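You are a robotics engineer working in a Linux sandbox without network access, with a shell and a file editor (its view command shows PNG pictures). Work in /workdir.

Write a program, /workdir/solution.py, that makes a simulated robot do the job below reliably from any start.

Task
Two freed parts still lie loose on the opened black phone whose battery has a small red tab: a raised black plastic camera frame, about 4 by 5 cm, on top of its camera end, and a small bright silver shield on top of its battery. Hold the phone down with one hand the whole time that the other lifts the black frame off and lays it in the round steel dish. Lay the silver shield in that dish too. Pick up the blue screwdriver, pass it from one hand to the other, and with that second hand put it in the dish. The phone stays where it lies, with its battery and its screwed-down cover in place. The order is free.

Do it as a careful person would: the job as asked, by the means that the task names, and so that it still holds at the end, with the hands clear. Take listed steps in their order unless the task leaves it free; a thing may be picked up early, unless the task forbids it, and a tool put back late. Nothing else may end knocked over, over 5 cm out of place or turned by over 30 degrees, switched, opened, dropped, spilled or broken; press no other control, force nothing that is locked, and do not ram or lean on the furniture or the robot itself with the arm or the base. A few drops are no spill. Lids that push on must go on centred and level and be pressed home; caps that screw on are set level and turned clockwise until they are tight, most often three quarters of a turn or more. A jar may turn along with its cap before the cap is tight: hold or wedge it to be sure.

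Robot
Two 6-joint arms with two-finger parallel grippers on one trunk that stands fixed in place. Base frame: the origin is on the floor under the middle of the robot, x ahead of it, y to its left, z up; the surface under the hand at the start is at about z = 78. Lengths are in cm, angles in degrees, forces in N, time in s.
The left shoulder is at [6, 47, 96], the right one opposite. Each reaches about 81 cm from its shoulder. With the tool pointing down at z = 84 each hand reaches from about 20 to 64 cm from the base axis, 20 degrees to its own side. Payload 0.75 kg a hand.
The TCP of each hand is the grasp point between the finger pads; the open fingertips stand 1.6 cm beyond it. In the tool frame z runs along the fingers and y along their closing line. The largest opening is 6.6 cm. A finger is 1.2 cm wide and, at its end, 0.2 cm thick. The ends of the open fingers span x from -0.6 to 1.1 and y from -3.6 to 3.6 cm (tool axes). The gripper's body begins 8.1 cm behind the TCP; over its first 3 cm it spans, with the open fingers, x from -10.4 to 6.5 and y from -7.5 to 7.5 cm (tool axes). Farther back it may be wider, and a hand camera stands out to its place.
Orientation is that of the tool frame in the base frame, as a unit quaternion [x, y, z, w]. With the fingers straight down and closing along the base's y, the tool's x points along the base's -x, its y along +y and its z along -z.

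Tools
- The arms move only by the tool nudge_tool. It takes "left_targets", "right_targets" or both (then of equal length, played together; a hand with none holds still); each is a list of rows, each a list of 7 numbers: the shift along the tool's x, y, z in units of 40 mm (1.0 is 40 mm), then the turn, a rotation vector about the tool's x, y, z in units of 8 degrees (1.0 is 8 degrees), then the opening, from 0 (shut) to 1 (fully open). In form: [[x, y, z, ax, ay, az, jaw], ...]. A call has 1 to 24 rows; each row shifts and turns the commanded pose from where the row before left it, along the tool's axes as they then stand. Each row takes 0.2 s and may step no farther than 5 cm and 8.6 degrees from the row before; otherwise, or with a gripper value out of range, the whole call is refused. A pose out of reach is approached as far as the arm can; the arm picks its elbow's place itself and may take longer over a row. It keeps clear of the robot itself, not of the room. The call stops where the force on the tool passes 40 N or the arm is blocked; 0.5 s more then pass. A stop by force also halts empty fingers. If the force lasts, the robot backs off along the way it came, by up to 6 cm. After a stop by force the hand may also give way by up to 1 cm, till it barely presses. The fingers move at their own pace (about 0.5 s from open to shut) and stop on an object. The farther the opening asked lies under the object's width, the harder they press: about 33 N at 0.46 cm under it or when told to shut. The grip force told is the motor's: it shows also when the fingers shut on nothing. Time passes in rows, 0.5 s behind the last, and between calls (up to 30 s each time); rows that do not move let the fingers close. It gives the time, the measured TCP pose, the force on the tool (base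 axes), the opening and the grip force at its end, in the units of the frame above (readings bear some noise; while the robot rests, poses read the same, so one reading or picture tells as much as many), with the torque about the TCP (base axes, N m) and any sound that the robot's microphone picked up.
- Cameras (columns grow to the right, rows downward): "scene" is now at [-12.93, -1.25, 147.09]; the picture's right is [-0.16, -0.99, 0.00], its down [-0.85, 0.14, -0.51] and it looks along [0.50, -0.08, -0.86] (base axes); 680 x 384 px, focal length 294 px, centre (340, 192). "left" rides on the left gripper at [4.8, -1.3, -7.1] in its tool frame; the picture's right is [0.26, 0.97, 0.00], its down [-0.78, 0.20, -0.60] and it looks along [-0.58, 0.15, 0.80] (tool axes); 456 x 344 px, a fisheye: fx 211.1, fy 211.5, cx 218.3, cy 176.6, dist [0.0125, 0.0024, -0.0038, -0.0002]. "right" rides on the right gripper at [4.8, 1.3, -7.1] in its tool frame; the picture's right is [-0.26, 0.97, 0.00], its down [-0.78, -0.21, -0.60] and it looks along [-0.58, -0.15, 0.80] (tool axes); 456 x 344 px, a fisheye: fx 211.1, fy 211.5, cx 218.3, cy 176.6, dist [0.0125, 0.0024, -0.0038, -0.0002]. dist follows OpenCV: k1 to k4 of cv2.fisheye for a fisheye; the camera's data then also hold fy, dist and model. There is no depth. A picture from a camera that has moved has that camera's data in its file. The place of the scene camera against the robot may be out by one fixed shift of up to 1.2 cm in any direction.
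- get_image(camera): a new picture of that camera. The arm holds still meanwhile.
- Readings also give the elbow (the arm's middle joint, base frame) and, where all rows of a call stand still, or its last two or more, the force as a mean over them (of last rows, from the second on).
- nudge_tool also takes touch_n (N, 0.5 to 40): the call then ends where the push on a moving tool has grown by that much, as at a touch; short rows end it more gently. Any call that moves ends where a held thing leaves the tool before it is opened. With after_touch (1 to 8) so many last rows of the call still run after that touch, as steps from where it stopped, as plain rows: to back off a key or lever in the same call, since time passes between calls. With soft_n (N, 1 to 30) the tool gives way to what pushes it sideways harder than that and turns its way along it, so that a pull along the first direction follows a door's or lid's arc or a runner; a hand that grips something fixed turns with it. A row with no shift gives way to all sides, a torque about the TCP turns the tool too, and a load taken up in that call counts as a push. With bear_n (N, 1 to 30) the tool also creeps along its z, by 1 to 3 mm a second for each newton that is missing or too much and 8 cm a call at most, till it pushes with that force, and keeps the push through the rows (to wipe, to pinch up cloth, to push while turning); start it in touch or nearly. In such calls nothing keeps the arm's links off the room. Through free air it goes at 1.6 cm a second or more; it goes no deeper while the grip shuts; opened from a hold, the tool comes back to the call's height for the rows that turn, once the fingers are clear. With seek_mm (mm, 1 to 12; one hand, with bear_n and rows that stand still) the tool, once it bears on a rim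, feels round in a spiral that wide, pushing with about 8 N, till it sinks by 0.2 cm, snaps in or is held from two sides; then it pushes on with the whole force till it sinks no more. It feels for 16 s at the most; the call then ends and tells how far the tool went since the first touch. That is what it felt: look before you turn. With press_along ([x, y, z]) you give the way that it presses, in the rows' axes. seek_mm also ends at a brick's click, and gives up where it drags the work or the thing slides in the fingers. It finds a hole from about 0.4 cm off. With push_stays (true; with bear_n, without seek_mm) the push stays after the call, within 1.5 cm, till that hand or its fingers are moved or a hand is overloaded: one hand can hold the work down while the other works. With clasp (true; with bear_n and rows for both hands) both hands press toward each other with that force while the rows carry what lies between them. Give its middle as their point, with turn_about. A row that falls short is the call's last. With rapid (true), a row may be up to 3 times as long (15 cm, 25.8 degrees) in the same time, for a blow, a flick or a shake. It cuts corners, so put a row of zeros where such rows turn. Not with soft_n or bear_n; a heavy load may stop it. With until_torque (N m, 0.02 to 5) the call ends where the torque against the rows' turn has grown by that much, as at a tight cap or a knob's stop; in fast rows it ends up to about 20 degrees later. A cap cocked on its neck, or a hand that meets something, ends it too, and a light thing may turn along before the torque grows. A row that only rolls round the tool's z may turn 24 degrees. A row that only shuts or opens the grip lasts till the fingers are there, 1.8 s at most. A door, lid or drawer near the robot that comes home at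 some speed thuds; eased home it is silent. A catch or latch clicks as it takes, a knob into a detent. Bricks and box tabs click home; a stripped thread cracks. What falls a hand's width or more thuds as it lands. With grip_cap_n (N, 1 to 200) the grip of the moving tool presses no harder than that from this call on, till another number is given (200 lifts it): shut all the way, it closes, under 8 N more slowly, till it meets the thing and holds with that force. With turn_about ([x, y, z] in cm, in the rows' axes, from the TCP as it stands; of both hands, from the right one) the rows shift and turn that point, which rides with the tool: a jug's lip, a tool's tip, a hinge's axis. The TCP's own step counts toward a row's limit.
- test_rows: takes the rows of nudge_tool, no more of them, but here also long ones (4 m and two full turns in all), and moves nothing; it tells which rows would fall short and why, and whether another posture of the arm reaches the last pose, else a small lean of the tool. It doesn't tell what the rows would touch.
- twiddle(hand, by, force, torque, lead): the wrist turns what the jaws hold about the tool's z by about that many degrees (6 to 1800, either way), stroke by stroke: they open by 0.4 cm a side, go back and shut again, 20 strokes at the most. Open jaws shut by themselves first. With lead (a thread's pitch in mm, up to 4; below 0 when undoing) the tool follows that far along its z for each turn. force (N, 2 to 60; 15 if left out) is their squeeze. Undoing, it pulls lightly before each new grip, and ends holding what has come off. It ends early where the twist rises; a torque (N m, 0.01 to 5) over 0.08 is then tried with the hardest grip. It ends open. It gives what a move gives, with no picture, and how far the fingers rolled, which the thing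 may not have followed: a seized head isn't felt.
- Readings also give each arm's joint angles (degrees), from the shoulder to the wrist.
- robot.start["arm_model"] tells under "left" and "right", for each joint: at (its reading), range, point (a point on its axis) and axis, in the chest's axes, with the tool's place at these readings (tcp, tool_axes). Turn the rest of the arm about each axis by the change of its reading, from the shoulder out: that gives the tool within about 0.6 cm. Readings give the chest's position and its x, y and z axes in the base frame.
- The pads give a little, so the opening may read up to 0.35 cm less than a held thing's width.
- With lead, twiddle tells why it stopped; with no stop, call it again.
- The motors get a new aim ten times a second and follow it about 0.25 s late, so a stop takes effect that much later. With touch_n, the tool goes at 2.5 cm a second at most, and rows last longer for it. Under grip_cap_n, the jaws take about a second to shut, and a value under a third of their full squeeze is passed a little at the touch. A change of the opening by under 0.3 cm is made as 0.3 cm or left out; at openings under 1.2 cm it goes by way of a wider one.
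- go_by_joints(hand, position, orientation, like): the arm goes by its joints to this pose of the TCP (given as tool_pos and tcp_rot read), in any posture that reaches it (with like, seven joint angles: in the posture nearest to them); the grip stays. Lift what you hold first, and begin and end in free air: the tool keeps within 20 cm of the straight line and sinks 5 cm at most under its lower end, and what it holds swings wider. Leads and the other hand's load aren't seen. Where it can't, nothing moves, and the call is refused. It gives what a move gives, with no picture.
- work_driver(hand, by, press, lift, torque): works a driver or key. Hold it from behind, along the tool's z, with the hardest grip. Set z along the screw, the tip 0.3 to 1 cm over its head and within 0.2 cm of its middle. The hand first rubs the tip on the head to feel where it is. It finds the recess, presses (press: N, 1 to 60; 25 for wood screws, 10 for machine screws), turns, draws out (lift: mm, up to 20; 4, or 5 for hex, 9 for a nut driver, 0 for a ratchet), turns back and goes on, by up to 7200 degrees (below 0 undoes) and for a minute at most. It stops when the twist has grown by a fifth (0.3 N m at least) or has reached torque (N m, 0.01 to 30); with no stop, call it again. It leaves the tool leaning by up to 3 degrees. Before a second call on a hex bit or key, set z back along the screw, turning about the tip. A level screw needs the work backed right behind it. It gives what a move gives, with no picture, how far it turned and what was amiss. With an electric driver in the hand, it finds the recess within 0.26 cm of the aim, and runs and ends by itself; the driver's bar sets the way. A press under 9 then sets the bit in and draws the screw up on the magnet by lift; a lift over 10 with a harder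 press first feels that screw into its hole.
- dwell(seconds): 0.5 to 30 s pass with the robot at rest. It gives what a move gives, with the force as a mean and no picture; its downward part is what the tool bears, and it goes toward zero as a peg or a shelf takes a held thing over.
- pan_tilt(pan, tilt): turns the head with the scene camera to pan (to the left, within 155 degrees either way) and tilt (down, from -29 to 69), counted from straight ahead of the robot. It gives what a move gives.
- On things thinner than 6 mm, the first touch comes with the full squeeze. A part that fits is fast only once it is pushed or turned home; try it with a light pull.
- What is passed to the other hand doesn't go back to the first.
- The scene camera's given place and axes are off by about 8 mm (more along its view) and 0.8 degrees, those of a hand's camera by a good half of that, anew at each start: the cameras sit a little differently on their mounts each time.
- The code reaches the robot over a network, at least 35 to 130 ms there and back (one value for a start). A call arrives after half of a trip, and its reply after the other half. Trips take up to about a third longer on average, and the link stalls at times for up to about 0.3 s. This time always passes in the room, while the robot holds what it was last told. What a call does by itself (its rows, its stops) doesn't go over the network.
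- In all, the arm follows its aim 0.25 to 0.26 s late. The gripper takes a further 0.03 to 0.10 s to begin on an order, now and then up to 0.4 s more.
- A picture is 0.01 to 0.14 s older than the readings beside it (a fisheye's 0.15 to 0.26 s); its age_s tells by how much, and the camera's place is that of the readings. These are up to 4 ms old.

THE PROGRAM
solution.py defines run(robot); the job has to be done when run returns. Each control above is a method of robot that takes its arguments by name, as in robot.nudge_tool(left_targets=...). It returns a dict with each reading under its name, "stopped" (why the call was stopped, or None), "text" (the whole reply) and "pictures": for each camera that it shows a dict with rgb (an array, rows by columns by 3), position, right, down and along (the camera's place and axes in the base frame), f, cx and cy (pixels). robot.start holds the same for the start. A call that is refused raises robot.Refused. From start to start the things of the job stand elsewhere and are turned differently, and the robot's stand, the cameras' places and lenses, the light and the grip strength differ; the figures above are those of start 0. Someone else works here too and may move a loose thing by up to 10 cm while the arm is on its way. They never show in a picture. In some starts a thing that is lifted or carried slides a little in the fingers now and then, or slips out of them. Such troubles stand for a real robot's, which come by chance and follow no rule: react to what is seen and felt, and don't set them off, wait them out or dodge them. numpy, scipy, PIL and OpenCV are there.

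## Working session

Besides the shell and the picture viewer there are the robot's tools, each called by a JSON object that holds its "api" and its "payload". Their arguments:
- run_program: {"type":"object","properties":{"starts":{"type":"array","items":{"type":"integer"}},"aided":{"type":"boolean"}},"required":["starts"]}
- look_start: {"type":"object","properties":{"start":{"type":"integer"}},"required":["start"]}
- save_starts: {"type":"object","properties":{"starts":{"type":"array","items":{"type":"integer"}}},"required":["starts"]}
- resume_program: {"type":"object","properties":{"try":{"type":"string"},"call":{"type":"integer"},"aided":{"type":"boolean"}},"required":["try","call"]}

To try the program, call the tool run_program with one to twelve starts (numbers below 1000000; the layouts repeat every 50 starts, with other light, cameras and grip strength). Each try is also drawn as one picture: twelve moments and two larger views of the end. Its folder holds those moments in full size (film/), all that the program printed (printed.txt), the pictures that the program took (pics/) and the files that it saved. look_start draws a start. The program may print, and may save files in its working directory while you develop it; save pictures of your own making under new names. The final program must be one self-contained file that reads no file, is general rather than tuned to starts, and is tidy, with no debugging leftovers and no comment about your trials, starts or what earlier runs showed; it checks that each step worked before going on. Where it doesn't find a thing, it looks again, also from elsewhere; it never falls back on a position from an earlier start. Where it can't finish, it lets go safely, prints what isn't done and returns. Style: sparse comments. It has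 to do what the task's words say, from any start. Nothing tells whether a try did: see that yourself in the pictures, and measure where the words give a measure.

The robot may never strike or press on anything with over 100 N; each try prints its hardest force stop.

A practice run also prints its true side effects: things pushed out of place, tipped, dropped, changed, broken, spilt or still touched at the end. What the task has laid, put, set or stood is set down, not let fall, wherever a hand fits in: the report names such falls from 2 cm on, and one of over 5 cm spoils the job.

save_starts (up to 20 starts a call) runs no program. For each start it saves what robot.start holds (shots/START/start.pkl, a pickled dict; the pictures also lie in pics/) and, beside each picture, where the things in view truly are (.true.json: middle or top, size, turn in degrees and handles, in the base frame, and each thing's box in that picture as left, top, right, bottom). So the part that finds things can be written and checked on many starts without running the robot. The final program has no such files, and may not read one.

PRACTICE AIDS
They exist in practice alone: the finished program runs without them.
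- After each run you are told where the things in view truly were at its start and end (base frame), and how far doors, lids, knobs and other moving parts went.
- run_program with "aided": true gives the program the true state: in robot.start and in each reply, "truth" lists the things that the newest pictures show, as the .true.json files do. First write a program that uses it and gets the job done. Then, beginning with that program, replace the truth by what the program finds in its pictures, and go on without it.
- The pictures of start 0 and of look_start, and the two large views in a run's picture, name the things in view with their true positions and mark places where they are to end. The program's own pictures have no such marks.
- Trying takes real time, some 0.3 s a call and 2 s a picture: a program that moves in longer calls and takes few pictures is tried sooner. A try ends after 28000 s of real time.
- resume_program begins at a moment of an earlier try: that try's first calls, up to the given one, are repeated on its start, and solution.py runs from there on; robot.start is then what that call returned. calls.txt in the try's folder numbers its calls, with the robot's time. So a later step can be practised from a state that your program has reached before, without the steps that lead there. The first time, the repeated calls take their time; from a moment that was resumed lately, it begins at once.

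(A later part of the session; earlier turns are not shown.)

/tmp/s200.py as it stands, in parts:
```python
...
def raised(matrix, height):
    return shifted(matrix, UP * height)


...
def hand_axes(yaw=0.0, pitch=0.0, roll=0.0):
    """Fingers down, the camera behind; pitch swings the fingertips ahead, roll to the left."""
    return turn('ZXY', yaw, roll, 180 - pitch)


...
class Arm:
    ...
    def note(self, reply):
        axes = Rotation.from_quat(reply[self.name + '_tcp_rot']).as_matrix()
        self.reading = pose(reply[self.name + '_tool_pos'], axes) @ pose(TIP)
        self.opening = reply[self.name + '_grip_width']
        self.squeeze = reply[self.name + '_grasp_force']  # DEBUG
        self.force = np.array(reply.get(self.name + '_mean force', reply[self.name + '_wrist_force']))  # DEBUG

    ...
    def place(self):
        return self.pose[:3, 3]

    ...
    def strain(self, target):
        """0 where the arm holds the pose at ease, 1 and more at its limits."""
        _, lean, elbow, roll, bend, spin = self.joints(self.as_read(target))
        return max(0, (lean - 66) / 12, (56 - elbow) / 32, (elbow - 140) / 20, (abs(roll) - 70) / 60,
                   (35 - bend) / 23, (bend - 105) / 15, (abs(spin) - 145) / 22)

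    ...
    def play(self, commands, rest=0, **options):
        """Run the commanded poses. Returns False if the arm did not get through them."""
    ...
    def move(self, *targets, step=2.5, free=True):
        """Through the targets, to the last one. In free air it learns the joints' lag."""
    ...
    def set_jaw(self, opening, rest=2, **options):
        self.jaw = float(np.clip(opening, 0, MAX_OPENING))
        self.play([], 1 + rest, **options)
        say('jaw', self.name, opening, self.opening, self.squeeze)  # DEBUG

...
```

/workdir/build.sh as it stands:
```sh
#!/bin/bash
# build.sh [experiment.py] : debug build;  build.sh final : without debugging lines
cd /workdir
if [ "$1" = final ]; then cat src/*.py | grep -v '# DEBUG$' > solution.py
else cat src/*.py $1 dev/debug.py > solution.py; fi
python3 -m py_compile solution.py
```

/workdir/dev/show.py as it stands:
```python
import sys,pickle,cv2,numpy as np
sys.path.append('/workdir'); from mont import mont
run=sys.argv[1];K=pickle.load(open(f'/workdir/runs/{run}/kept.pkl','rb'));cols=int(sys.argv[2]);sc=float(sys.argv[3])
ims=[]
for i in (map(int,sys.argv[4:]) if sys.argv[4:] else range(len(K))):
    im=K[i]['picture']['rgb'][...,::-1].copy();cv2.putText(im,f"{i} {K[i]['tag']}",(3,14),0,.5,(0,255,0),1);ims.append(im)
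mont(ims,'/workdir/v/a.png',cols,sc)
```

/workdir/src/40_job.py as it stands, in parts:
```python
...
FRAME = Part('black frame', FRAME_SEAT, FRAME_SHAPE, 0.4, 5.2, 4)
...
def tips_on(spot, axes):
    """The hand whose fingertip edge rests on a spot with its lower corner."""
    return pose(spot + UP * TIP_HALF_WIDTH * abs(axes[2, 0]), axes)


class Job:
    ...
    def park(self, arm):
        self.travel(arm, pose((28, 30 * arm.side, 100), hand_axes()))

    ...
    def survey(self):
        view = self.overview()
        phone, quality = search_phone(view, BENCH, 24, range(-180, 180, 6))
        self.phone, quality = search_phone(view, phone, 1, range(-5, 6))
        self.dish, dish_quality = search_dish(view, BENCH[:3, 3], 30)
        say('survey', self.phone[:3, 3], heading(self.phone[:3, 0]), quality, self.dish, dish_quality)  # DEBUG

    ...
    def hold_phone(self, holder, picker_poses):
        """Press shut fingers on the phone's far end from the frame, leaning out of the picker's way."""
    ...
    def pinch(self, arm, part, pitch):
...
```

View /workdir/start0/pics/000_scene.png

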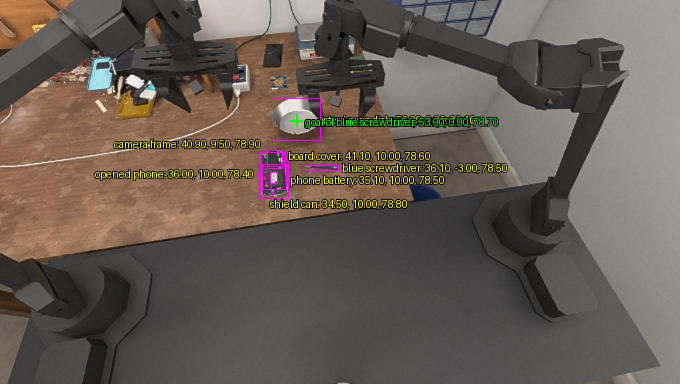

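```bash
cd /workdir && ls runs/017_start0 runs/017_start0/film && cat runs/017_start0/log.txt | cut -c1-220 | head -120; cat shots/0/pics/000_scene.true.json | head -150
```

```text
runs/017_start0:
calls.txt
film
film.png
kept.pkl
log.txt
pics
printed.txt
solution.py

runs/017_start0/film:
00_0s.png
01_7s.png
02_20s.png
03_34s.png
04_45s.png
05_57s.png
06_69s.png
07_84s.png
08_95s.png
09_108s.png
10_119s.png
11_131s.png
  1 move left to [ 28.  30. 100.] off [-0.04  0.12  0.23] 0.8 F [ 9.67 -7.8   5.47] w 6.6 strain 0
  2 move right to [ 28. -30. 100.] off [-0.19 -0.06  0.22] 0.9 F [8.83 7.51 3.01] w 6.6 strain 0
  4 pic 0 scene
  4 survey [36.75 10.   78.7 ] 1.0 0.8532649278640747 [54.5   1.25 82.3 ] 0.9683388471603394
  4 room -4.31449543958425 1.9250281345075884
  4 hold right [ 0.4   0.34 -0.85] [-0.81  0.57 -0.15] [ 71.04  54.76  68.42 -28.91  32.09 124.06]
  5 move right to [30.48  7.99 84.77] off [-0.02  0.01  0.17] 0.4 F [-0.29 -2.53  4.41] w 6.6 strain 0
  7 pic 1 right
  7 phone quality 0.94
  7 fix right shift [ 0.    0.   -0.02] [0.94 0.63 2.69] at [-5.03 -2.64  6.19] tilt [-6.95 28.45] phone [35.44 10.72]
  8 move right to [29.17  8.71 80.77] off [ 0.14 -0.23  0.23] 0.2 F [1.52 4.43 4.92] w 6.6 strain 0.02
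 10 pic 2 right
 10 phone quality 0.95
 10 fix right shift [0.   0.   0.04] [-0.29 -0.24  0.11] at [-6.13 -2.16  2.29] tilt [-8.85 28.63] phone [35.37 10.72]
 11 jaw right 0 0.0 14.6
 12 move right to [29.11  8.71 80.27] off [ 0.01 -0.33 -0.34] 0.7 F [ -4.66 -17.11   3.27] w 0.0 strain 0.03
 13 move right to [29.11  8.71 80.27] off [ 0.01 -0.01 -0.11] 0.7 F [ -2.39 -10.24  -1.19] w 0.0 strain 0.03
 14 move right to [29.11  8.71 77.97] off [0.08 0.2  0.85] 0.7 F [ -3.93 -13.8   12.15] w 0.0 strain 0.14
 15 move left to [40.31 10.29 84.7 ] off [-0.15  0.04 -0.05] 0.2 F [-2.41  3.25  3.88] w 6.6 strain 0
 17 pic 3 left
 17 phone quality 0.96
 17 fix left shift [-0.43  0.37 -0.31] [-2.46 -3.89  0.58] at [ 4.35 -0.1   5.62] tilt [-3.76  2.71] phone [35.37 10.72]
 18 move left to [40.31 10.29 81.2 ] off [-0.27 -0.21 -0.15] 0.6 F [-14.36  13.88   1.81] w 5.2 strain 0
 20 pic 4 left
 20 phone quality 0.95
 20 fix left shift [-0.07  0.14 -0.12] [-0.46  0.15 -0.18] at [ 4.62 -0.61  2.25] tilt [0.04 1.09] phone [35.37 10.72]
 21 move left to [40.31 10.29 80.  ] off [ 0.05 -0.18  0.2 ] 0.3 F [ 3.94 -4.71  5.56] w 5.2 strain 0
 22 move left to [40.31 10.29 80.  ] off [ 0.02 -0.03 -0.05] 0.2 F [ 4.26 -5.25  4.76] w 5.2 strain 0
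 24 pic 5 left
 24 phone quality 0.95
 24 fix left shift [-0.04 -0.01 -0.02] [-0.2   0.13 -0.1 ] at [ 4.89 -0.53  1.19] tilt [-0.05  0.14] phone [35.37 10.72]
 25 move left to [40.31 10.29 78.45] off [ 0.02 -0.09  0.14] 0.2 F [ 3.62 -4.7   7.25] w 5.2 strain 0
 27 pic 6 left
 28 jaw left 0 4.0 2.5
 29 move left to [40.31 10.29 80.7 ] off [-0.39  0.44 -1.26] 1.6 F [-3.15  3.38 -8.41] w 3.98 strain 0
 31 pic 7 left
 32 move left to [51.65  3.98 87.83] off [-0.12  0.13 -0.44] 0.6 F [-12.75  10.7    1.63] w 3.98 strain 0
 34 pic 8 left
 34 dish quality 0.99 0.63
 34 fix left shift [0.   0.   0.06] [ 0.71 -0.47 -0.48] dish [53.42  2.44 82.3 ]
 34 lay 2.1099522242690876 [-0.68  0.68 -2.67] [ 0.36 -0.34 -0.87] [-43.18  59.92  55.54  -0.03  34.55   0.06] 0.9782380701281644
 35 move left to [52.74  3.13 86.12] off [-0.04  0.37 -0.42] 0.5 F [-18.81  17.11  -1.1 ] w 3.98 strain 0.26
 37 pic 9 left
 37 dish quality 0.99 0.5
 37 fix left shift [0.   0.   0.05] [-0.18  0.32  0.1 ] dish [53.28  2.31 82.3 ]
 38 move left to [52.6   3.   82.12] off [ 0.3  -0.01  0.07] 0.3 F [ 5.7  -4.66  5.16] w 3.98 strain 0.16
 40 pic 10 left
 40 dish quality 0.93 0.47
 40 fix left shift [0.   0.   0.13] [-0.01 -0.55  0.01] dish [53.42  2.3  82.3 ]
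 41 move left to [52.75  2.98 81.12] off [ 0.17 -0.09  0.17] 0.6 F [-18.96  17.8    1.51] w 3.98 strain 0.19
 42 move left to [52.75  2.98 79.53] off [-0.01 -0.09  0.15] 0.3 F [ 5.49 -5.04  5.87] w 3.98 strain 0.18
 44 pic 11 left
 45 jaw left 4.6 4.57 0.0
 47 pic 12 left
 48 move left to [52.75  2.98 86.62] off [-0.33  0.31 -1.33] 1.6 F [-3.36  2.81 -8.43] w 4.57 strain 0.29
 50 pic 13 left
 50 dish quality 0.97 0.67
 50 fix left shift [ 0.    0.   -0.15] [-0.06  0.43  0.03] dish [53.25  2.27 82.3 ]
 52 pic 14 right
 52 [29.22  9.19 78.82] [ 0.2  -0.6   9.44]
 53 move right to [29.22  9.19 82.82] off [-0.06 -0.22 -1.43] 1.5 F [ 0.5  -1.38 -8.72] w 0.0 strain 0
 54 move right to [ 28. -30. 100.] off [-0.2   0.25  0.17] 1.1 F [10.4   9.31  2.86] w 0.0 strain 0
 55 jaw left 6.6 6.58 0.1
 56 move left to [33.93 10.68 84.7 ] off [-0.09  0.17 -0.14] 0.3 F [ 6.53 -6.66  3.79] w 6.58 strain 0
 58 pic 15 left
 58 phone quality 0.95
 58 fix left shift [ 0.    0.   -0.05] [-0.79 -1.39 -1.37] at [-1.42  0.06  5.79] tilt [-1.57  1.01] phone [35.25 10.81]
 59 move left to [33.81 10.77 81.2 ] off [ 0.19 -0.09  0.41] 0.8 F [ 2.62 -3.8   5.2 ] w 4.67 strain 0
 61 pic 16 left
 61 phone quality 0.95
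 61 fix left shift [0.   0.   0.01] [0.1  0.15 0.24] at [-1.32  0.01  2.75] tilt [-0.45 -0.75] phone [35.33 10.74]
 62 move left to [33.89 10.7  80.  ] off [0.05 0.02 0.04] 0.1 F [-10.31  13.21   2.04] w 2.87 strain 0
 64 pic 17 left
 64 phone quality 0.95
 64 fix left shift [ 0.  0. -0.] [-0.04  0.07  0.08] at [-1.39 -0.02  1.35] tilt [ 0.08 -0.02] phone [35.35 10.72]
 65 move left to [33.91 10.68 79.8 ] off [ 0.18 -0.01  0.01] 0.5 F [ 2.86 -2.77  5.02] w 2.87 strain 0
 66 move left to [33.91 10.68 79.8 ] off [-0.12  0.31 -0.14] 0.9 F [-1.25  2.19  2.65] w 2.87 strain 0
 67 move left to [33.91 10.68 79.8 ] off [-0.01  0.09 -0.12] 0.3 F [-3.79  5.17 -2.62] w 2.87 strain 0
 68 move left to [33.91 10.68 78.45] off [ 0.12 -0.04  0.13] 0.3 F [ 1.63 -0.11  8.41] w 2.91 strain 0
 70 pic 18 left
 71 jaw left 0 1.79 3.8
 72 move left to [33.91 10.68 80.7 ] off [-0.08  0.17 -0.76] 0.9 F [-3.12  2.87 -8.69] w 1.77 strain 0
 74 pic 19 left
 75    [call 75] nudge_tool stopped in row 11 (left hand): the held thing left the tool; the commanded pose is now the measured one
 75 STOPPED left stopped in row 11 (left hand): the held thing left the tool; the commanded pose is now the measured one
 75 move left to [51.11  3.59 87.24] off [-3.95  1.62 -0.25] 12.8 F [ 1.2 -0.6 -1.1] w 0.0 strain 0
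 77 pic 20 left
 77 dish quality 0.97 0.58
 77 fix left shift [0.   0.   0.01] [ 0.16 -0.11 -0.07] dish [53.17  2.48 82.3 ]
 77 lay 1.8567132938988902 [ 0.02 -0.77 -3.06] [ 0.48 -0.32 -0.82] [-46.17  61.19  55.94  15.05  29.4  -23.76] 0.6546408716146374
 78 move left to [53.2   1.72 85.74] off [ 0.07 -0.    0.  ] 0.3 F [-16.76  17.61   0.12] w 0.0 strain 0.21
 80 pic 21 left
 80 dish quality 0.95 0.66
 80 fix left shift [0.   0.   0.25] [ 0.28 -0.17 -0.19] dish [53.36  2.43 82.3 ]
 81 move left to [53.38  1.66 81.74] off [ 0.01 -0.18  0.3 ] 0.5 F [ 5.08 -4.91  5.47] w 0.0 strain 0.18
 83 pic 22 left
 83 dish quality 0.96 0.47
 83 fix left shift [0.   0.   0.16] [ 0.14 -0.17 -0.1 ] dish [53.43  2.48 82.3 ]
 84 move left to [53.46  1.71 80.74] off [-0.1   0.01 -0.18] 0.3 F [-1.    0.82  4.55] w 0.0 strain 0.18
 85 move left to [53.46  1.71 79.14] off [-0.05 -0.07 -0.02] 0.3 F [-3.9   2.94  4.42] w 0.0 strain 0.17
 87 pic 23 left
 88 jaw left 2.6 2.6 0.2
 90 pic 24 left
 91 move left to [53.46  1.71 86.24] off [-0.15  0.21 -1.24] 1.3 F [-2.48  2.8  -8.16] w 2.6 strain 0.26
 93 pic 25 left
 93 dish quality 0.93 0.62
 93 fix left shift [ 0.    0.   -0.14] [-0.12  0.22  0.08] dish [53.34  2.41 82.3 ]
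 94 move left to [ 28.  30. 100.] off [-0.05 -0.08 -0.01] 0.8 F [10.16 -8.15  3.02] w 2.6 strain 0
{"time_s": 0.0, "things": [{"name": "opened phone", "centre": [36.0, 10.0, 78.4], "size": [7.2, 14.6, 0.7], "yaw": -90.0, "tilt": 0, "foot_top_z": [78.0, 78.7], "box": [260, 152, 288, 198]}, {"name": "camera frame", "centre": [40.9, 9.5, 78.9], "size": [4.0, 5.7, 0.4], "yaw": -90.0, "tilt": 0, "foot_top_z": [78.7, 79.1], "box": [267, 150, 282, 168]}, {"name": "steel parts dish", "centre": [53.9, 0.9, 80.1], "size": [15.0, 14.6, 4.3], "yaw": -1.0, "tilt": 0, "foot_top_z": [78.0, 82.3], "box": [273, 98, 320, 140]}, {"name": "shield can", "centre": [34.5, 10.0, 78.8], "size": [1.8, 3.6, 0.1], "yaw": -90.0, "tilt": 0, "foot_top_z": [78.7, 78.8], "box": [270, 172, 277, 183]}, {"name": "blue screwdriver", "centre": [36.1, -3.0, 78.5], "size": [1.1, 11.2, 1.1], "yaw": 166.0, "tilt": 1, "foot_top_z": [77.8, 79.1], "box": [305, 165, 338, 170]}, {"name": "phone battery", "centre": [35.1, 10.0, 78.5], "size": [6.1, 7.4, 0.4], "yaw": -90.0, "tilt": 0, "foot_top_z": [78.3, 78.7], "box": [262, 164, 286, 189]}, {"name": "board cover", "centre": [41.1, 10.0, 78.6], "size": [6.8, 4.0, 0.2], "yaw": -90.0, "tilt": 0, "foot_top_z": [78.5, 78.7], "box": [261, 152, 284, 166]}]}
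```

```bash
cd /workdir && for r in runs/01[1-9]_*; do echo "== $r"; grep -E "jaw (left|right) 0 |STOPPED" -A1 $r/log.txt | grep -vE "^--" | grep -E "jaw|STOPPED|move" | cut -c1-170; done; cat dev/e7.py; head -30 runs/017_start0/calls.txt | cut -c1-200
```

```text
== runs/011_start0
 11 jaw right 0 0.0 14.7
 12 move right to [29.1   8.73 80.27] off [-0.14 -0.35 -0.42] 0.6 F [ -3.86 -15.57   4.43] w 0.0 strain 0.04
 30 jaw left 0 3.91 18.8
 31 move left to [40.3 10.3 80.7] off [-0.33  0.29 -1.26] 1.5 F [-2.53  2.8  -8.79] w 3.91 strain 0
 34 STOPPED left stopped in row 10 (left hand): the held thing left the tool; the commanded pose is now the measured one
 34 move left to [51.65  3.98 87.83] off [-3.83  2.09 -1.43] 19.2 F [-7.3  6.7 -2.6] w 0.0 strain 0
 72 jaw left 0 1.75 7.1
 73 move left to [33.96 11.05 80.7 ] off [-0.09  0.51 -1.11] 1.3 F [-1.6   2.56 -8.77] w 1.75 strain 0
 76 STOPPED left stopped in row 11 (left hand): the held thing left the tool; the commanded pose is now the measured one
 76 move left to [51.71  4.25 87.24] off [-3.99  1.75 -0.24] 12.9 F [ 3.8 -3.5  1.2] w 0.09 strain 0
== runs/011_start3
 11 jaw right 0 0.0 0.1
 12 move right to [30.1   7.55 80.27] off [-0.06 -0.07  0.01] 0.5 F [ -4.43 -16.45   3.52] w 0.0 strain 0
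 28 jaw left 0 3.92 19.1
 29 move left to [41.33  8.93 80.7 ] off [-0.24  0.43 -1.15] 1.4 F [-0.03  0.95 -8.47] w 3.92 strain 0
 69 jaw left 0 1.76 6.6
 70 move left to [35.03  9.45 80.7 ] off [-0.08  0.28 -0.85] 0.9 F [-1.67  3.04 -8.93] w 1.76 strain 0
 73 STOPPED left stopped in row 13 (left hand): the held thing left the tool; the commanded pose is now the measured one
 73 move left to [58.56  5.8  87.36] off [-0.38  0.07 -0.09] 0.8 F [ 2.4 -2.2  0.7] w 0.0 strain 0.13
== runs/011_start4
== runs/011_start5
 11 jaw right 0 0.0 3.7
 12 move right to [29.67  3.21 80.35] off [ 0.07 -0.2  -0.03] 0.5 F [ -4.62 -16.89   2.89] w 0.0 strain 0
 28 jaw left 0 3.92 16.3
 29 move left to [40.87  4.78 80.7 ] off [-0.2   0.35 -1.23] 1.5 F [ 0.28  0.22 -8.37] w 3.92 strain 0.27
 32 STOPPED left stopped in row 9 (left hand): the held thing left the tool; the commanded pose is now the measured one
 32 move left to [54.72  9.05 87.62] off [-3.41 -0.82 -1.68] 10.3 F [-11.8  11.   -2.9] w 0.0 strain 0
 71 jaw left 0 1.75 7.6
 72 move left to [34.64  5.26 80.7 ] off [-0.15  0.5  -1.14] 1.4 F [-0.24  0.1  -8.45] w 1.75 strain 0
 75 STOPPED left stopped in row 16 (left hand): the held thing left the tool; the commanded pose is now the measured one
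 75 move left to [54.2   5.2  87.24] off [-1.26  0.08 -0.14] 4.0 F [-4.   3.9 -2.4] w 0.05 strain 0
== runs/011_start7
 11 jaw right 0 0.0 18.9
 12 move right to [28.98  8.97 80.27] off [0.07 0.08 0.31] 0.9 F [0.29 4.78 4.43] w 0.0 strain 0
 33 jaw left 0 3.92 19.1
 34 move left to [40.21 10.35 80.7 ] off [-0.08  0.42 -1.04] 1.7 F [-1.1   2.55 -8.49] w 3.92 strain 0
 74 jaw left 0 1.75 5.6
 75 move left to [33.74 10.83 80.7 ] off [-0.27  0.17 -0.68] 0.9 F [-1.63  1.91 -8.83] w 1.75 strain 0
== runs/011_start9
 11 jaw right 0 0.0 19.0
 12 move right to [29.2   3.28 80.4 ] off [0.01 0.1  0.01] 0.3 F [1.13 5.61 5.25] w 0.0 strain 0.07
 28 jaw left 0 3.92 18.7
 29 move left to [40.43  4.66 80.7 ] off [-0.19  0.25 -1.14] 1.2 F [-2.49  3.39 -8.35] w 3.92 strain 0.4
 32 STOPPED left stopped in row 6 (left hand): the held thing left the tool; the commanded pose is now the measured one
 32 move left to [52.37  4.69 87.83] off [-8.92  0.27 -2.06] 41.1 F [-6.6  7.6 -2.5] w 0.61 strain 0
== runs/012_start9
== runs/013_start5
== runs/014_start3
== runs/015_start9
== runs/016_start9
== runs/017_start0
 11 jaw right 0 0.0 14.6
 12 move right to [29.11  8.71 80.27] off [ 0.01 -0.33 -0.34] 0.7 F [ -4.66 -17.11   3.27] w 0.0 strain 0.03
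 28 jaw left 0 4.0 2.5
 29 move left to [40.31 10.29 80.7 ] off [-0.39  0.44 -1.26] 1.6 F [-3.15  3.38 -8.41] w 3.98 strain 0
 71 jaw left 0 1.79 3.8
 72 move left to [33.91 10.68 80.7 ] off [-0.08  0.17 -0.76] 0.9 F [-3.12  2.87 -8.69] w 1.77 strain 0
 75 STOPPED left stopped in row 11 (left hand): the held thing left the tool; the commanded pose is now the measured one
 75 move left to [51.11  3.59 87.24] off [-3.95  1.62 -0.25] 12.8 F [ 1.2 -0.6 -1.1] w 0.0 strain 0
== runs/017_start3
 11 jaw right 0 0.0 0.0
 12 move right to [30.11  7.56 80.27] off [-0.07  0.11  0.16] 0.4 F [1.98 3.33 4.97] w 0.0 strain 0
 30 jaw left 0 3.96 5.3
 31 move left to [41.31  9.13 80.7 ] off [-0.34  0.57 -1.28] 1.9 F [-1.95  2.94 -8.68] w 3.96 strain 0
 71 jaw left 0 1.76 2.5
 72 move left to [34.96  9.64 80.7 ] off [-0.15  0.36 -1.01] 1.1 F [-1.37  3.1  -8.99] w 1.76 strain 0
== runs/017_start5
 11 jaw right 0 0.0 2.8
 12 move right to [29.66  3.21 80.35] off [ 0.06 -0.04  0.1 ] 0.4 F [ -3.43 -12.51   2.83] w 0.0 strain 0
 28 jaw left 0 3.98 3.2
 29 move left to [40.86  4.78 80.7 ] off [-0.25  0.51 -1.35] 1.5 F [ 1.63 -1.19 -8.12] w 3.98 strain 0.28
 32 STOPPED left stopped in row 7 (left hand): the held thing left the tool; the commanded pose is now the measured one
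 32 move left to [54.72  9.05 87.62] off [-7.56 -1.71 -1.81] 23.7 F [-10.3  10.5  -2.7] w 1.18 strain 0
== runs/017_start8
 11 jaw right 0 0.1 0.0
 12 move right to [29.42  8.09 80.34] off [ 0.07  0.02 -0.01] 0.4 F [-1.12 -4.19 -2.63] w 0.1 strain 0
 27 jaw left 0 3.98 2.4
 28 move left to [40.62  9.66 80.7 ] off [-0.1   0.16 -1.04] 1.0 F [ 5.99 -4.78 -8.54] w 3.98 strain 0
 69 jaw left 0 1.77 2.5
 70 move left to [34.34  9.99 80.7 ] off [-0.02  0.21 -0.58] 1.0 F [-0.32  0.97 -9.5 ] w 1.77 strain 0
== runs/017_start9
 11 jaw right 0 0.0 19.8
 12 move right to [29.22  3.29 80.4 ] off [0.06 0.06 0.01] 0.6 F [0.92 5.57 4.48] w 0.0 strain 0.07
 27 jaw left 0 3.97 4.0
 28 move left to [40.43  4.87 80.7 ] off [-0.12  0.19 -1.18] 1.1 F [-1.74  2.86 -7.98] w 3.97 strain 0.39
 68 jaw left 0 1.77 4.1
 69 move left to [34.16  5.22 80.7 ] off [ 0.09  0.01 -0.18] 0.2 F [-1.2   2.53 -8.61] w 1.77 strain 0
 72 STOPPED left stopped in row 4 (left hand): the held thing left the tool; the commanded pose is now the measured one
 72 move left to [52.22  3.99 87.24] off [-17.56   1.17  -0.94] 53.5 F [-1.4  4.7 -1.8] w 0.0 strain 0
== runs/018_start0
 20 jaw right 0 0.88 19.9
== runs/018_start5
 20 jaw right 0 0.9 18.6
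== runs/018_start7
 20 jaw right 0 0.88 19.7
== runs/018_start9
 20 jaw right 0 0.84 18.8
== runs/019_start9
def run(robot):
    def go(tag, rows, **k):
        r = robot.nudge_tool(left_targets=rows, **k)
        t = robot.get_image(camera='left'); keep(tag, View(t['pictures']['left'])); t = robot.truth['camera frame']
        print(tag, r['time'], r['left_tool_pos'], r['left_grip_width'], r['left_grasp_force'], r['stopped'], t['centre'], t['tilt'])
        return r['stopped']
    for i in range(10):
        if go('side', [[0, .4 * (-1) ** i, 0, 0, 0, 0, 0]] * 5): return
    for i in range(20):
        if go('up', [[0, 0, -.125, 0, 0, 0, 0]]): return
1 2.5 s nudge_tool
2 5.5 s nudge_tool
3 6.7 s pan_tilt
4 6.8 s get_image
5 12.2 s nudge_tool
6 13.3 s dwell
7 13.4 s get_image
8 14.9 s nudge_tool
9 16.0 s dwell
10 16.1 s get_image
11 20.5 s nudge_tool
12 21.7 s nudge_tool
13 22.9 s nudge_tool
14 25.5 s nudge_tool
15 28.9 s nudge_tool
16 29.9 s dwell
17 30.0 s get_image
18 31.6 s nudge_tool
19 32.7 s dwell
20 32.8 s get_image
21 34.4 s nudge_tool
22 35.6 s nudge_tool
23 36.6 s dwell
24 36.7 s get_image
25 39.1 s nudge_tool
26 40.2 s dwell
27 40.3 s get_image
28 43.4 s nudge_tool
29 45.4 s nudge_tool
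30 46.4 s dwell
```

```bash
cd /workdir && for r in 012_start9 013_start5 014_start3 015_start9 016_start9 019_start9; do echo "== $r"; awk '/^def run\(robot\)/{c++} c==1' runs/$r/solution.py | sed '/^import pickle/,$d' | cut -c1-200; cat runs/$r/printed.txt | cut -c1-170 | tail -22; done
```

```text
== 012_start9
def run(robot):
    def go(tag, rows, **k):
        r = robot.nudge_tool(left_targets=rows, **k)
        print(tag, r['time'], r['left_tool_pos'], r['left_grip_width'], r['left_grasp_force'], r['stopped'])
        return r['stopped']
    for i in range(7):
        if go('up', [[0, 0, -.125, 0, 0, 0, 0]] * 4): return
    for i in range(5):
        if go('fwd', [[-.125, 0, 0, 0, 0, 0, 0]] * 4): return
    for i in range(3):
        if go('tilt', [[0, 0, 0, 0, -.3, 0, 0]] * 4): return
up 47.2 [41.81, 5.13, 83.01] 3.92 18.7 None
up 48.6 [41.84, 4.97, 85.08] 3.92 18.6 None
up 51.0 [41.73, 4.82, 87.52] 0.0 14.5 stopped in row 4 (left hand): the held thing left the tool; the commanded pose is now the measured one
== 013_start5
def run(robot):
    def go(tag, rows, **k):
        r = robot.nudge_tool(left_targets=rows, **k)
        print(tag, r['time'], r['left_tool_pos'], r['left_grip_width'], r['left_grasp_force'], r['stopped'])
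        return r['stopped']
    for i in range(7):
        if go('up', [[0, 0, -.125, 0, 0, 0, 0]] * 4): return
    for i in range(5):
        if go('fwd', [[-.125, 0, 0, 0, 0, 0, 0]] * 4): return
    for i in range(3):
        if go('tilt', [[0, 0, 0, 0, -.3, 0, 0]] * 4): return
up 44.8 [41.32, 5.03, 82.94] 3.92 16.5 None
up 46.2 [41.32, 4.91, 84.93] 3.92 16.5 None
up 47.5 [41.28, 4.84, 86.93] 3.92 16.0 None
up 48.9 [41.26, 4.79, 88.93] 3.92 16.2 None
up 50.2 [41.21, 4.67, 90.84] 3.92 16.4 None
up 51.6 [41.25, 4.58, 92.93] 3.92 16.3 None
up 53.6 [41.17, 4.43, 95.58] 0.0 8.3 stopped in row 4 (left hand): the held thing left the tool; the commanded pose is now the measured one
== 014_start3
def run(robot):
    def go(tag, rows, **k):
        r = robot.nudge_tool(left_targets=rows, **k)
        print(tag, r['time'], r['left_tool_pos'], r['left_grip_width'], r['left_grasp_force'], r['stopped'])
        return r['stopped']
    for i in range(7):
        if go('up', [[0, 0, -.125, 0, 0, 0, 0]] * 4): return
    for i in range(5):
        if go('fwd', [[-.125, 0, 0, 0, 0, 0, 0]] * 4): return
    for i in range(3):
        if go('tilt', [[0, 0, 0, 0, -.3, 0, 0]] * 4): return
up 99.7 [35.27, 10.87, 83.49] 1.76 6.8 None
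up 101.0 [35.33, 10.78, 85.48] 1.76 7.0 None
up 102.5 [35.35, 10.74, 87.44] 1.76 6.7 None
up 103.8 [35.37, 10.65, 89.53] 1.76 6.6 None
up 105.4 [35.44, 10.54, 91.47] 1.76 7.0 None
up 106.8 [35.48, 10.47, 93.39] 1.76 6.8 None
up 108.2 [35.44, 10.39, 95.41] 1.76 7.3 None
fwd 109.6 [37.19, 10.07, 97.3] 1.76 6.8 None
fwd 111.0 [39.19, 9.87, 97.33] 1.76 6.8 None
fwd 112.4 [41.22, 9.71, 97.34] 1.76 6.4 None
fwd 113.8 [43.2, 9.44, 97.39] 1.76 6.7 None
fwd 115.2 [45.24, 9.29, 97.39] 1.76 7.0 None
tilt 116.5 [45.53, 9.33, 95.5] 1.76 7.4 None
tilt 117.9 [45.54, 9.33, 95.55] 1.76 6.7 None
tilt 119.3 [45.52, 9.34, 95.7] 1.76 6.7 None
== 015_start9
def run(robot):
    def go(tag, rows, **k):
        r = robot.nudge_tool(left_targets=rows, **k)
        t = robot.get_image(camera='left'); keep(tag, View(t['pictures']['left'])); t = robot.truth['camera frame']
        print(tag, r['time'], r['left_tool_pos'], r['left_grip_width'], r['left_grasp_force'], r['stopped'], t['centre'], t['tilt'])
        return r['stopped']
    go('shut', [[0] * 7] * 7, grip_cap_n=CAP)
    for i in range(8):
        if go('up', [[0, 0, -.125, 0, 0, 0, 0]] * 4): return
    for i in range(6):
        if go('side', [[.5 * (-1) ** i, 0, 0, 0, 0, 0, 0]] * 4): return
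shut 43.3 [42.13, 5.15, 80.18] 3.89 32.9 None [41.1, 4.7, 78.9] 0
up 45.0 [41.7, 5.48, 80.45] 3.89 32.4 None [40.7, 5.0, 79.2] 1
up 46.5 [41.57, 5.56, 81.25] 3.89 33.2 None [40.5, 5.1, 80.1] 3
up 48.1 [41.56, 5.31, 83.26] 3.89 32.7 None [40.5, 4.9, 82.0] 3
up 49.6 [41.58, 5.24, 85.23] 3.13 0.0 None [40.7, 4.6, 80.0] 12
up 50.8 [41.51, 5.2, 85.37] 0.0 25.7 stopped in row 1 (left hand): the held thing left the tool; the commanded pose is now the measured one [40.9, 4.5, 78.9] 0
== 016_start9
def run(robot):
    def go(tag, rows, **k):
        r = robot.nudge_tool(left_targets=rows, **k)
        t = robot.get_image(camera='left'); keep(tag, View(t['pictures']['left'])); t = robot.truth['camera frame']
        print(tag, r['time'], r['left_tool_pos'], r['left_grip_width'], r['left_grasp_force'], r['stopped'], t['centre'], t['tilt'])
        return r['stopped']
    go('shut', [[0] * 7] * 7, grip_cap_n=CAP)
    for i in range(8):
        if go('up', [[0, 0, -.125, 0, 0, 0, 0]] * 4): return
    for i in range(6):
        if go('side', [[.5 * (-1) ** i, 0, 0, 0, 0, 0, 0]] * 4): return
shut 44.1 [42.12, 5.22, 80.17] 3.97 2.9 None [41.1, 4.7, 78.9] 0
up 45.7 [41.66, 5.47, 80.41] 3.97 3.5 None [40.6, 5.0, 79.2] 1
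up 47.2 [41.51, 5.51, 81.31] 3.97 2.9 None [40.4, 5.0, 80.1] 2
up 48.8 [41.53, 5.31, 83.37] 3.97 3.0 None [40.4, 4.8, 82.1] 2
up 50.5 [41.52, 5.21, 85.19] 3.97 3.3 None [40.4, 4.8, 83.9] 2
up 52.1 [41.48, 4.91, 87.17] 3.97 3.1 None [40.3, 4.5, 86.0] 2
up 53.6 [41.56, 4.68, 89.16] 3.97 3.5 None [40.4, 4.3, 87.9] 2
up 55.2 [41.64, 4.44, 91.41] 3.97 3.2 None [40.5, 4.1, 90.1] 2
up 56.7 [41.77, 4.14, 94.09] 3.97 3.3 None [40.5, 3.9, 92.7] 1
side 58.3 [34.01, 5.58, 93.78] 3.97 2.8 None [32.2, 5.9, 91.5] 4
side 59.9 [41.27, 4.06, 95.3] 3.97 3.5 None [40.6, 3.1, 95.3] 14
side 61.4 [33.9, 5.67, 93.86] 3.97 3.0 None [32.2, 5.7, 91.8] 11
side 63.0 [41.35, 4.03, 95.32] 3.97 3.1 None [40.7, 3.0, 95.4] 17
side 64.5 [33.89, 5.7, 93.89] 3.97 3.3 None [32.2, 5.7, 91.9] 13
side 66.1 [41.3, 4.12, 95.3] 3.97 3.7 None [40.6, 3.2, 95.3] 16
== 019_start9
def run(robot):
    def go(tag, rows, **k):
        r = robot.nudge_tool(left_targets=rows, **k)
        t = robot.get_image(camera='left'); keep(tag, View(t['pictures']['left'])); t = robot.truth['camera frame']
        print(tag, r['time'], r['left_tool_pos'], r['left_grip_width'], r['left_grasp_force'], r['stopped'], t['centre'], t['tilt'])
        return r['stopped']
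    for i in range(10):
        if go('side', [[0, .4 * (-1) ** i, 0, 0, 0, 0, 0]] * 5): return
    for i in range(20):
        if go('up', [[0, 0, -.125, 0, 0, 0, 0]]): return
side 61.5 [43.05, 12.57, 82.28] 3.92 18.3 None [42.2, 12.1, 81.1] 0
side 63.2 [42.14, 4.99, 83.47] 3.92 19.1 None [41.2, 4.5, 82.2] 1
up 64.2 [42.11, 4.84, 83.77] 3.92 18.8 None [41.1, 4.4, 82.5] 1
up 65.2 [42.04, 4.89, 83.88] 3.92 18.4 None [41.0, 4.4, 82.6] 1
up 66.1 [42.01, 4.92, 84.09] 3.92 18.8 None [41.0, 4.4, 82.9] 1
up 67.1 [41.95, 4.96, 84.26] 3.92 19.1 None [41.0, 4.5, 83.1] 0
up 68.1 [41.94, 4.89, 84.61] 3.92 19.2 None [40.9, 4.4, 83.4] 0
up 69.0 [41.85, 5.0, 84.72] 3.92 18.0 None [40.8, 4.5, 83.5] 0
up 70.0 [41.84, 4.91, 85.07] 3.92 18.5 None [40.8, 4.5, 83.9] 0
up 71.0 [41.79, 4.94, 85.36] 3.92 18.6 None [40.7, 4.5, 84.2] 1
up 71.9 [41.73, 4.92, 85.64] 3.92 18.2 None [40.7, 4.4, 84.5] 1
up 72.9 [41.72, 4.92, 86.06] 3.92 19.2 None [40.7, 4.5, 84.9] 1
up 73.9 [41.77, 4.86, 86.57] 3.92 18.9 None [40.7, 4.4, 85.4] 1
up 74.8 [41.76, 4.85, 87.04] 3.92 18.6 None [40.7, 4.4, 85.8] 1
up 75.8 [41.77, 4.81, 87.57] 3.92 18.7 None [40.7, 4.4, 86.3] 1
up 76.8 [41.8, 4.73, 87.99] 3.92 18.6 None [40.7, 4.3, 86.8] 1
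up 77.7 [41.77, 4.67, 88.47] 3.92 18.4 None [40.7, 4.2, 87.3] 1
up 78.7 [41.76, 4.66, 89.0] 3.92 18.8 None [40.7, 4.2, 87.8] 1
up 79.6 [41.75, 4.65, 89.54] 3.92 19.0 None [40.7, 4.2, 88.3] 1
up 80.6 [41.77, 4.59, 90.04] 3.92 18.8 None [40.7, 4.2, 88.8] 1
up 81.6 [41.68, 4.52, 90.52] 3.92 18.4 None [40.6, 4.1, 89.3] 1
up 82.6 [41.72, 4.45, 91.03] 3.92 18.7 None [40.6, 4.0, 89.9] 1
```

```bash
cd /workdir && rm -f v/a.png && python3 dev/show.py 017_start0 4 0.85 3 4 6 7 8 10 11 12 13 15 16 18 19 20 24 25
```

```text
(no output)
```

View /workdir/v/a.png

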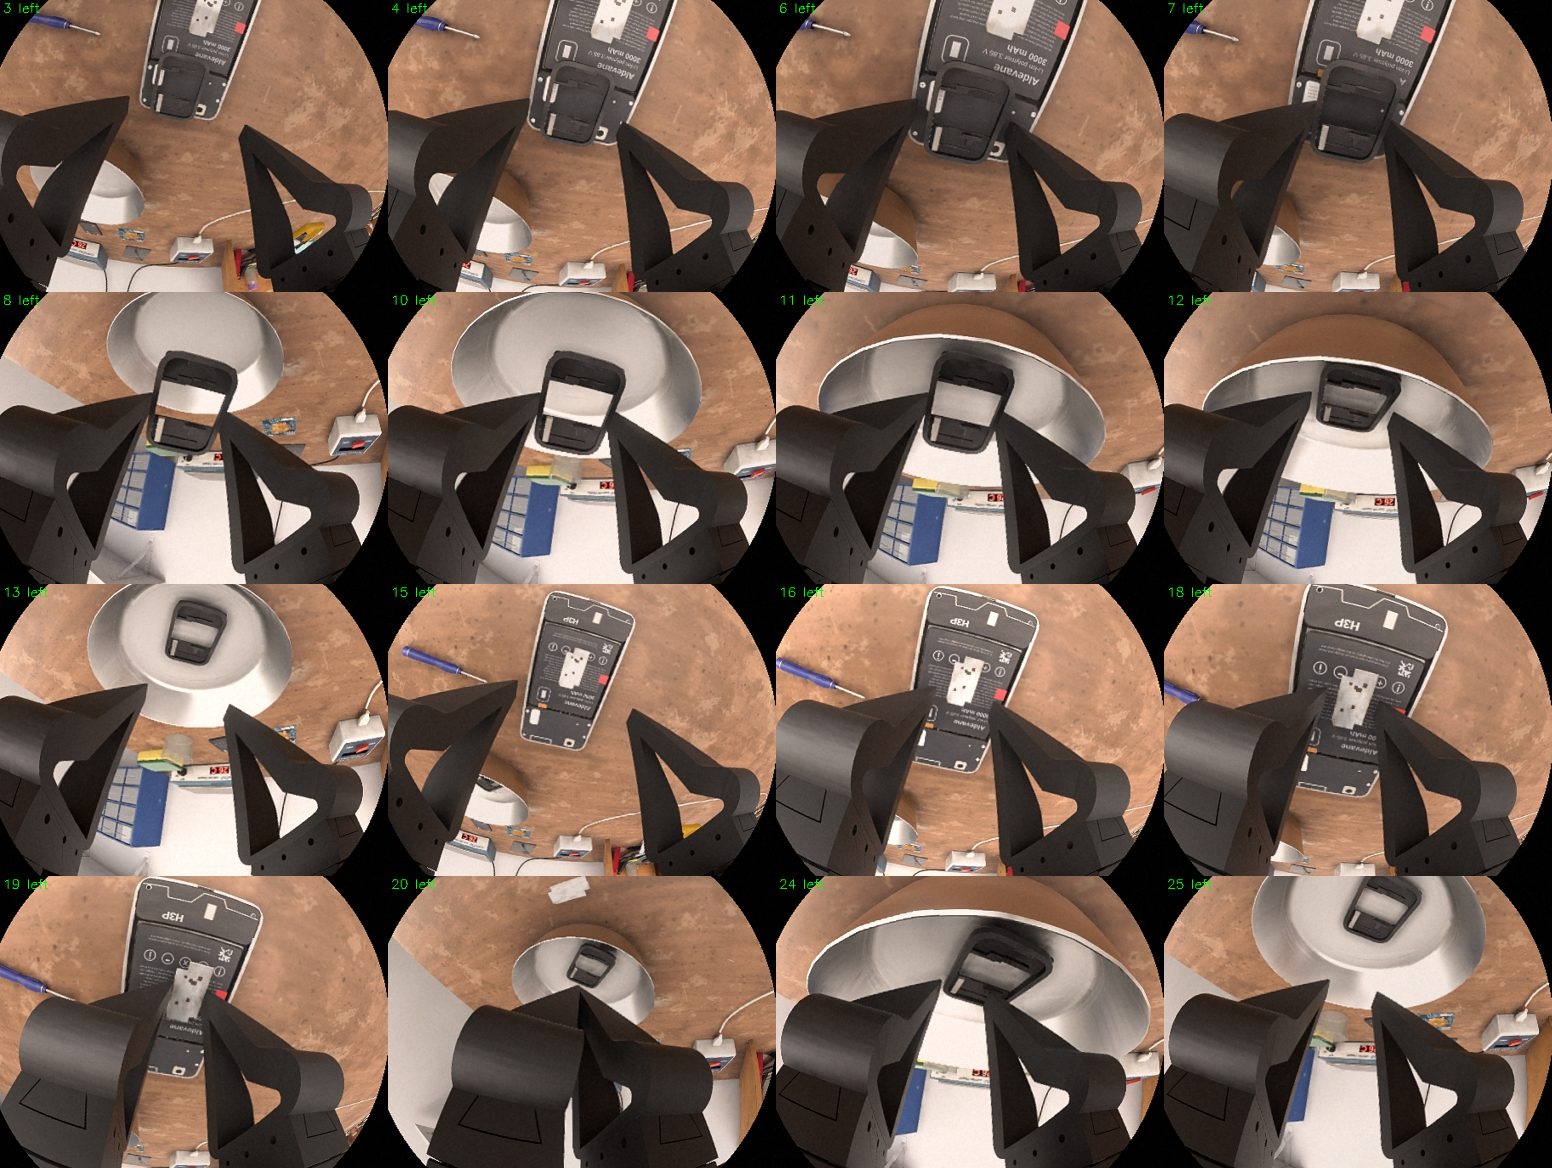

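```bash
cd /workdir && cat > dev/e9.py <<'EOF'
def run(robot):
    job = Job(robot)
    L, R = job.arms
    for a in job.arms: job.park(a)
    job.survey()
    picker, holder = (L, R) if job.phone[1, 3] > 2 else (R, L)
    pitch = min((0, 5, 10, 15, 20), key=lambda p: p / 40 + picker.strain(raised(job.phone @ FRAME.seat @ tips_on(np.zeros(3), hand_axes(0, p)), 8)))
    grasp = job.phone @ FRAME.seat @ tips_on(np.zeros(3), hand_axes(0, pitch))
    job.hold_phone(holder, [raised(grasp, h) for h in (0, 3, 6)])
    holder.move(raised(holder.pose, 1), step=.3, free=False)
    holder.move(raised(holder.pose, -.6), step=.3, free=False)
    a = holder.place
    holder.play([], 8, bear_n=4, push_stays=True, press_along=list(-holder.reading[2, :3]))
    print('bear', a, holder.place, holder.force, [l for l in robot.last['text'].split('\n') if not l.startswith(('left_', 'right_', 'time', 'chest', 'head', 'truth'))])
    FRAME.grip = 30
    job.pinch(picker, FRAME, pitch)
    grasp = job.phone @ FRAME.seat @ tips_on(np.zeros(3), hand_axes(0, pitch))
    out = []
    for i in range(8):
        ok = picker.move(raised(grasp, 9), step=1.5) and picker.move(raised(grasp, 1.5), step=1.5)
        holder.note(robot.last)
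        out.append((ok, picker.opening, holder.place[2].round(2), holder.force[2]))
        if not ok: break
        if i % 2:
            picker.move(raised(grasp, -.25), step=.3, free=False)
            picker.set_jaw(5.0); picker.set_jaw(0, rest=5)
            picker.move(raised(grasp, 2), step=.5, free=False)
    holder.note(robot.dwell(seconds=2))
    print(len(out), [tuple(map(float, o)) for o in out[:1] + out[-2:]], picker.place[2], holder.place, holder.force)
EOF
./build.sh dev/e9.py
```

```text
(no output)
```

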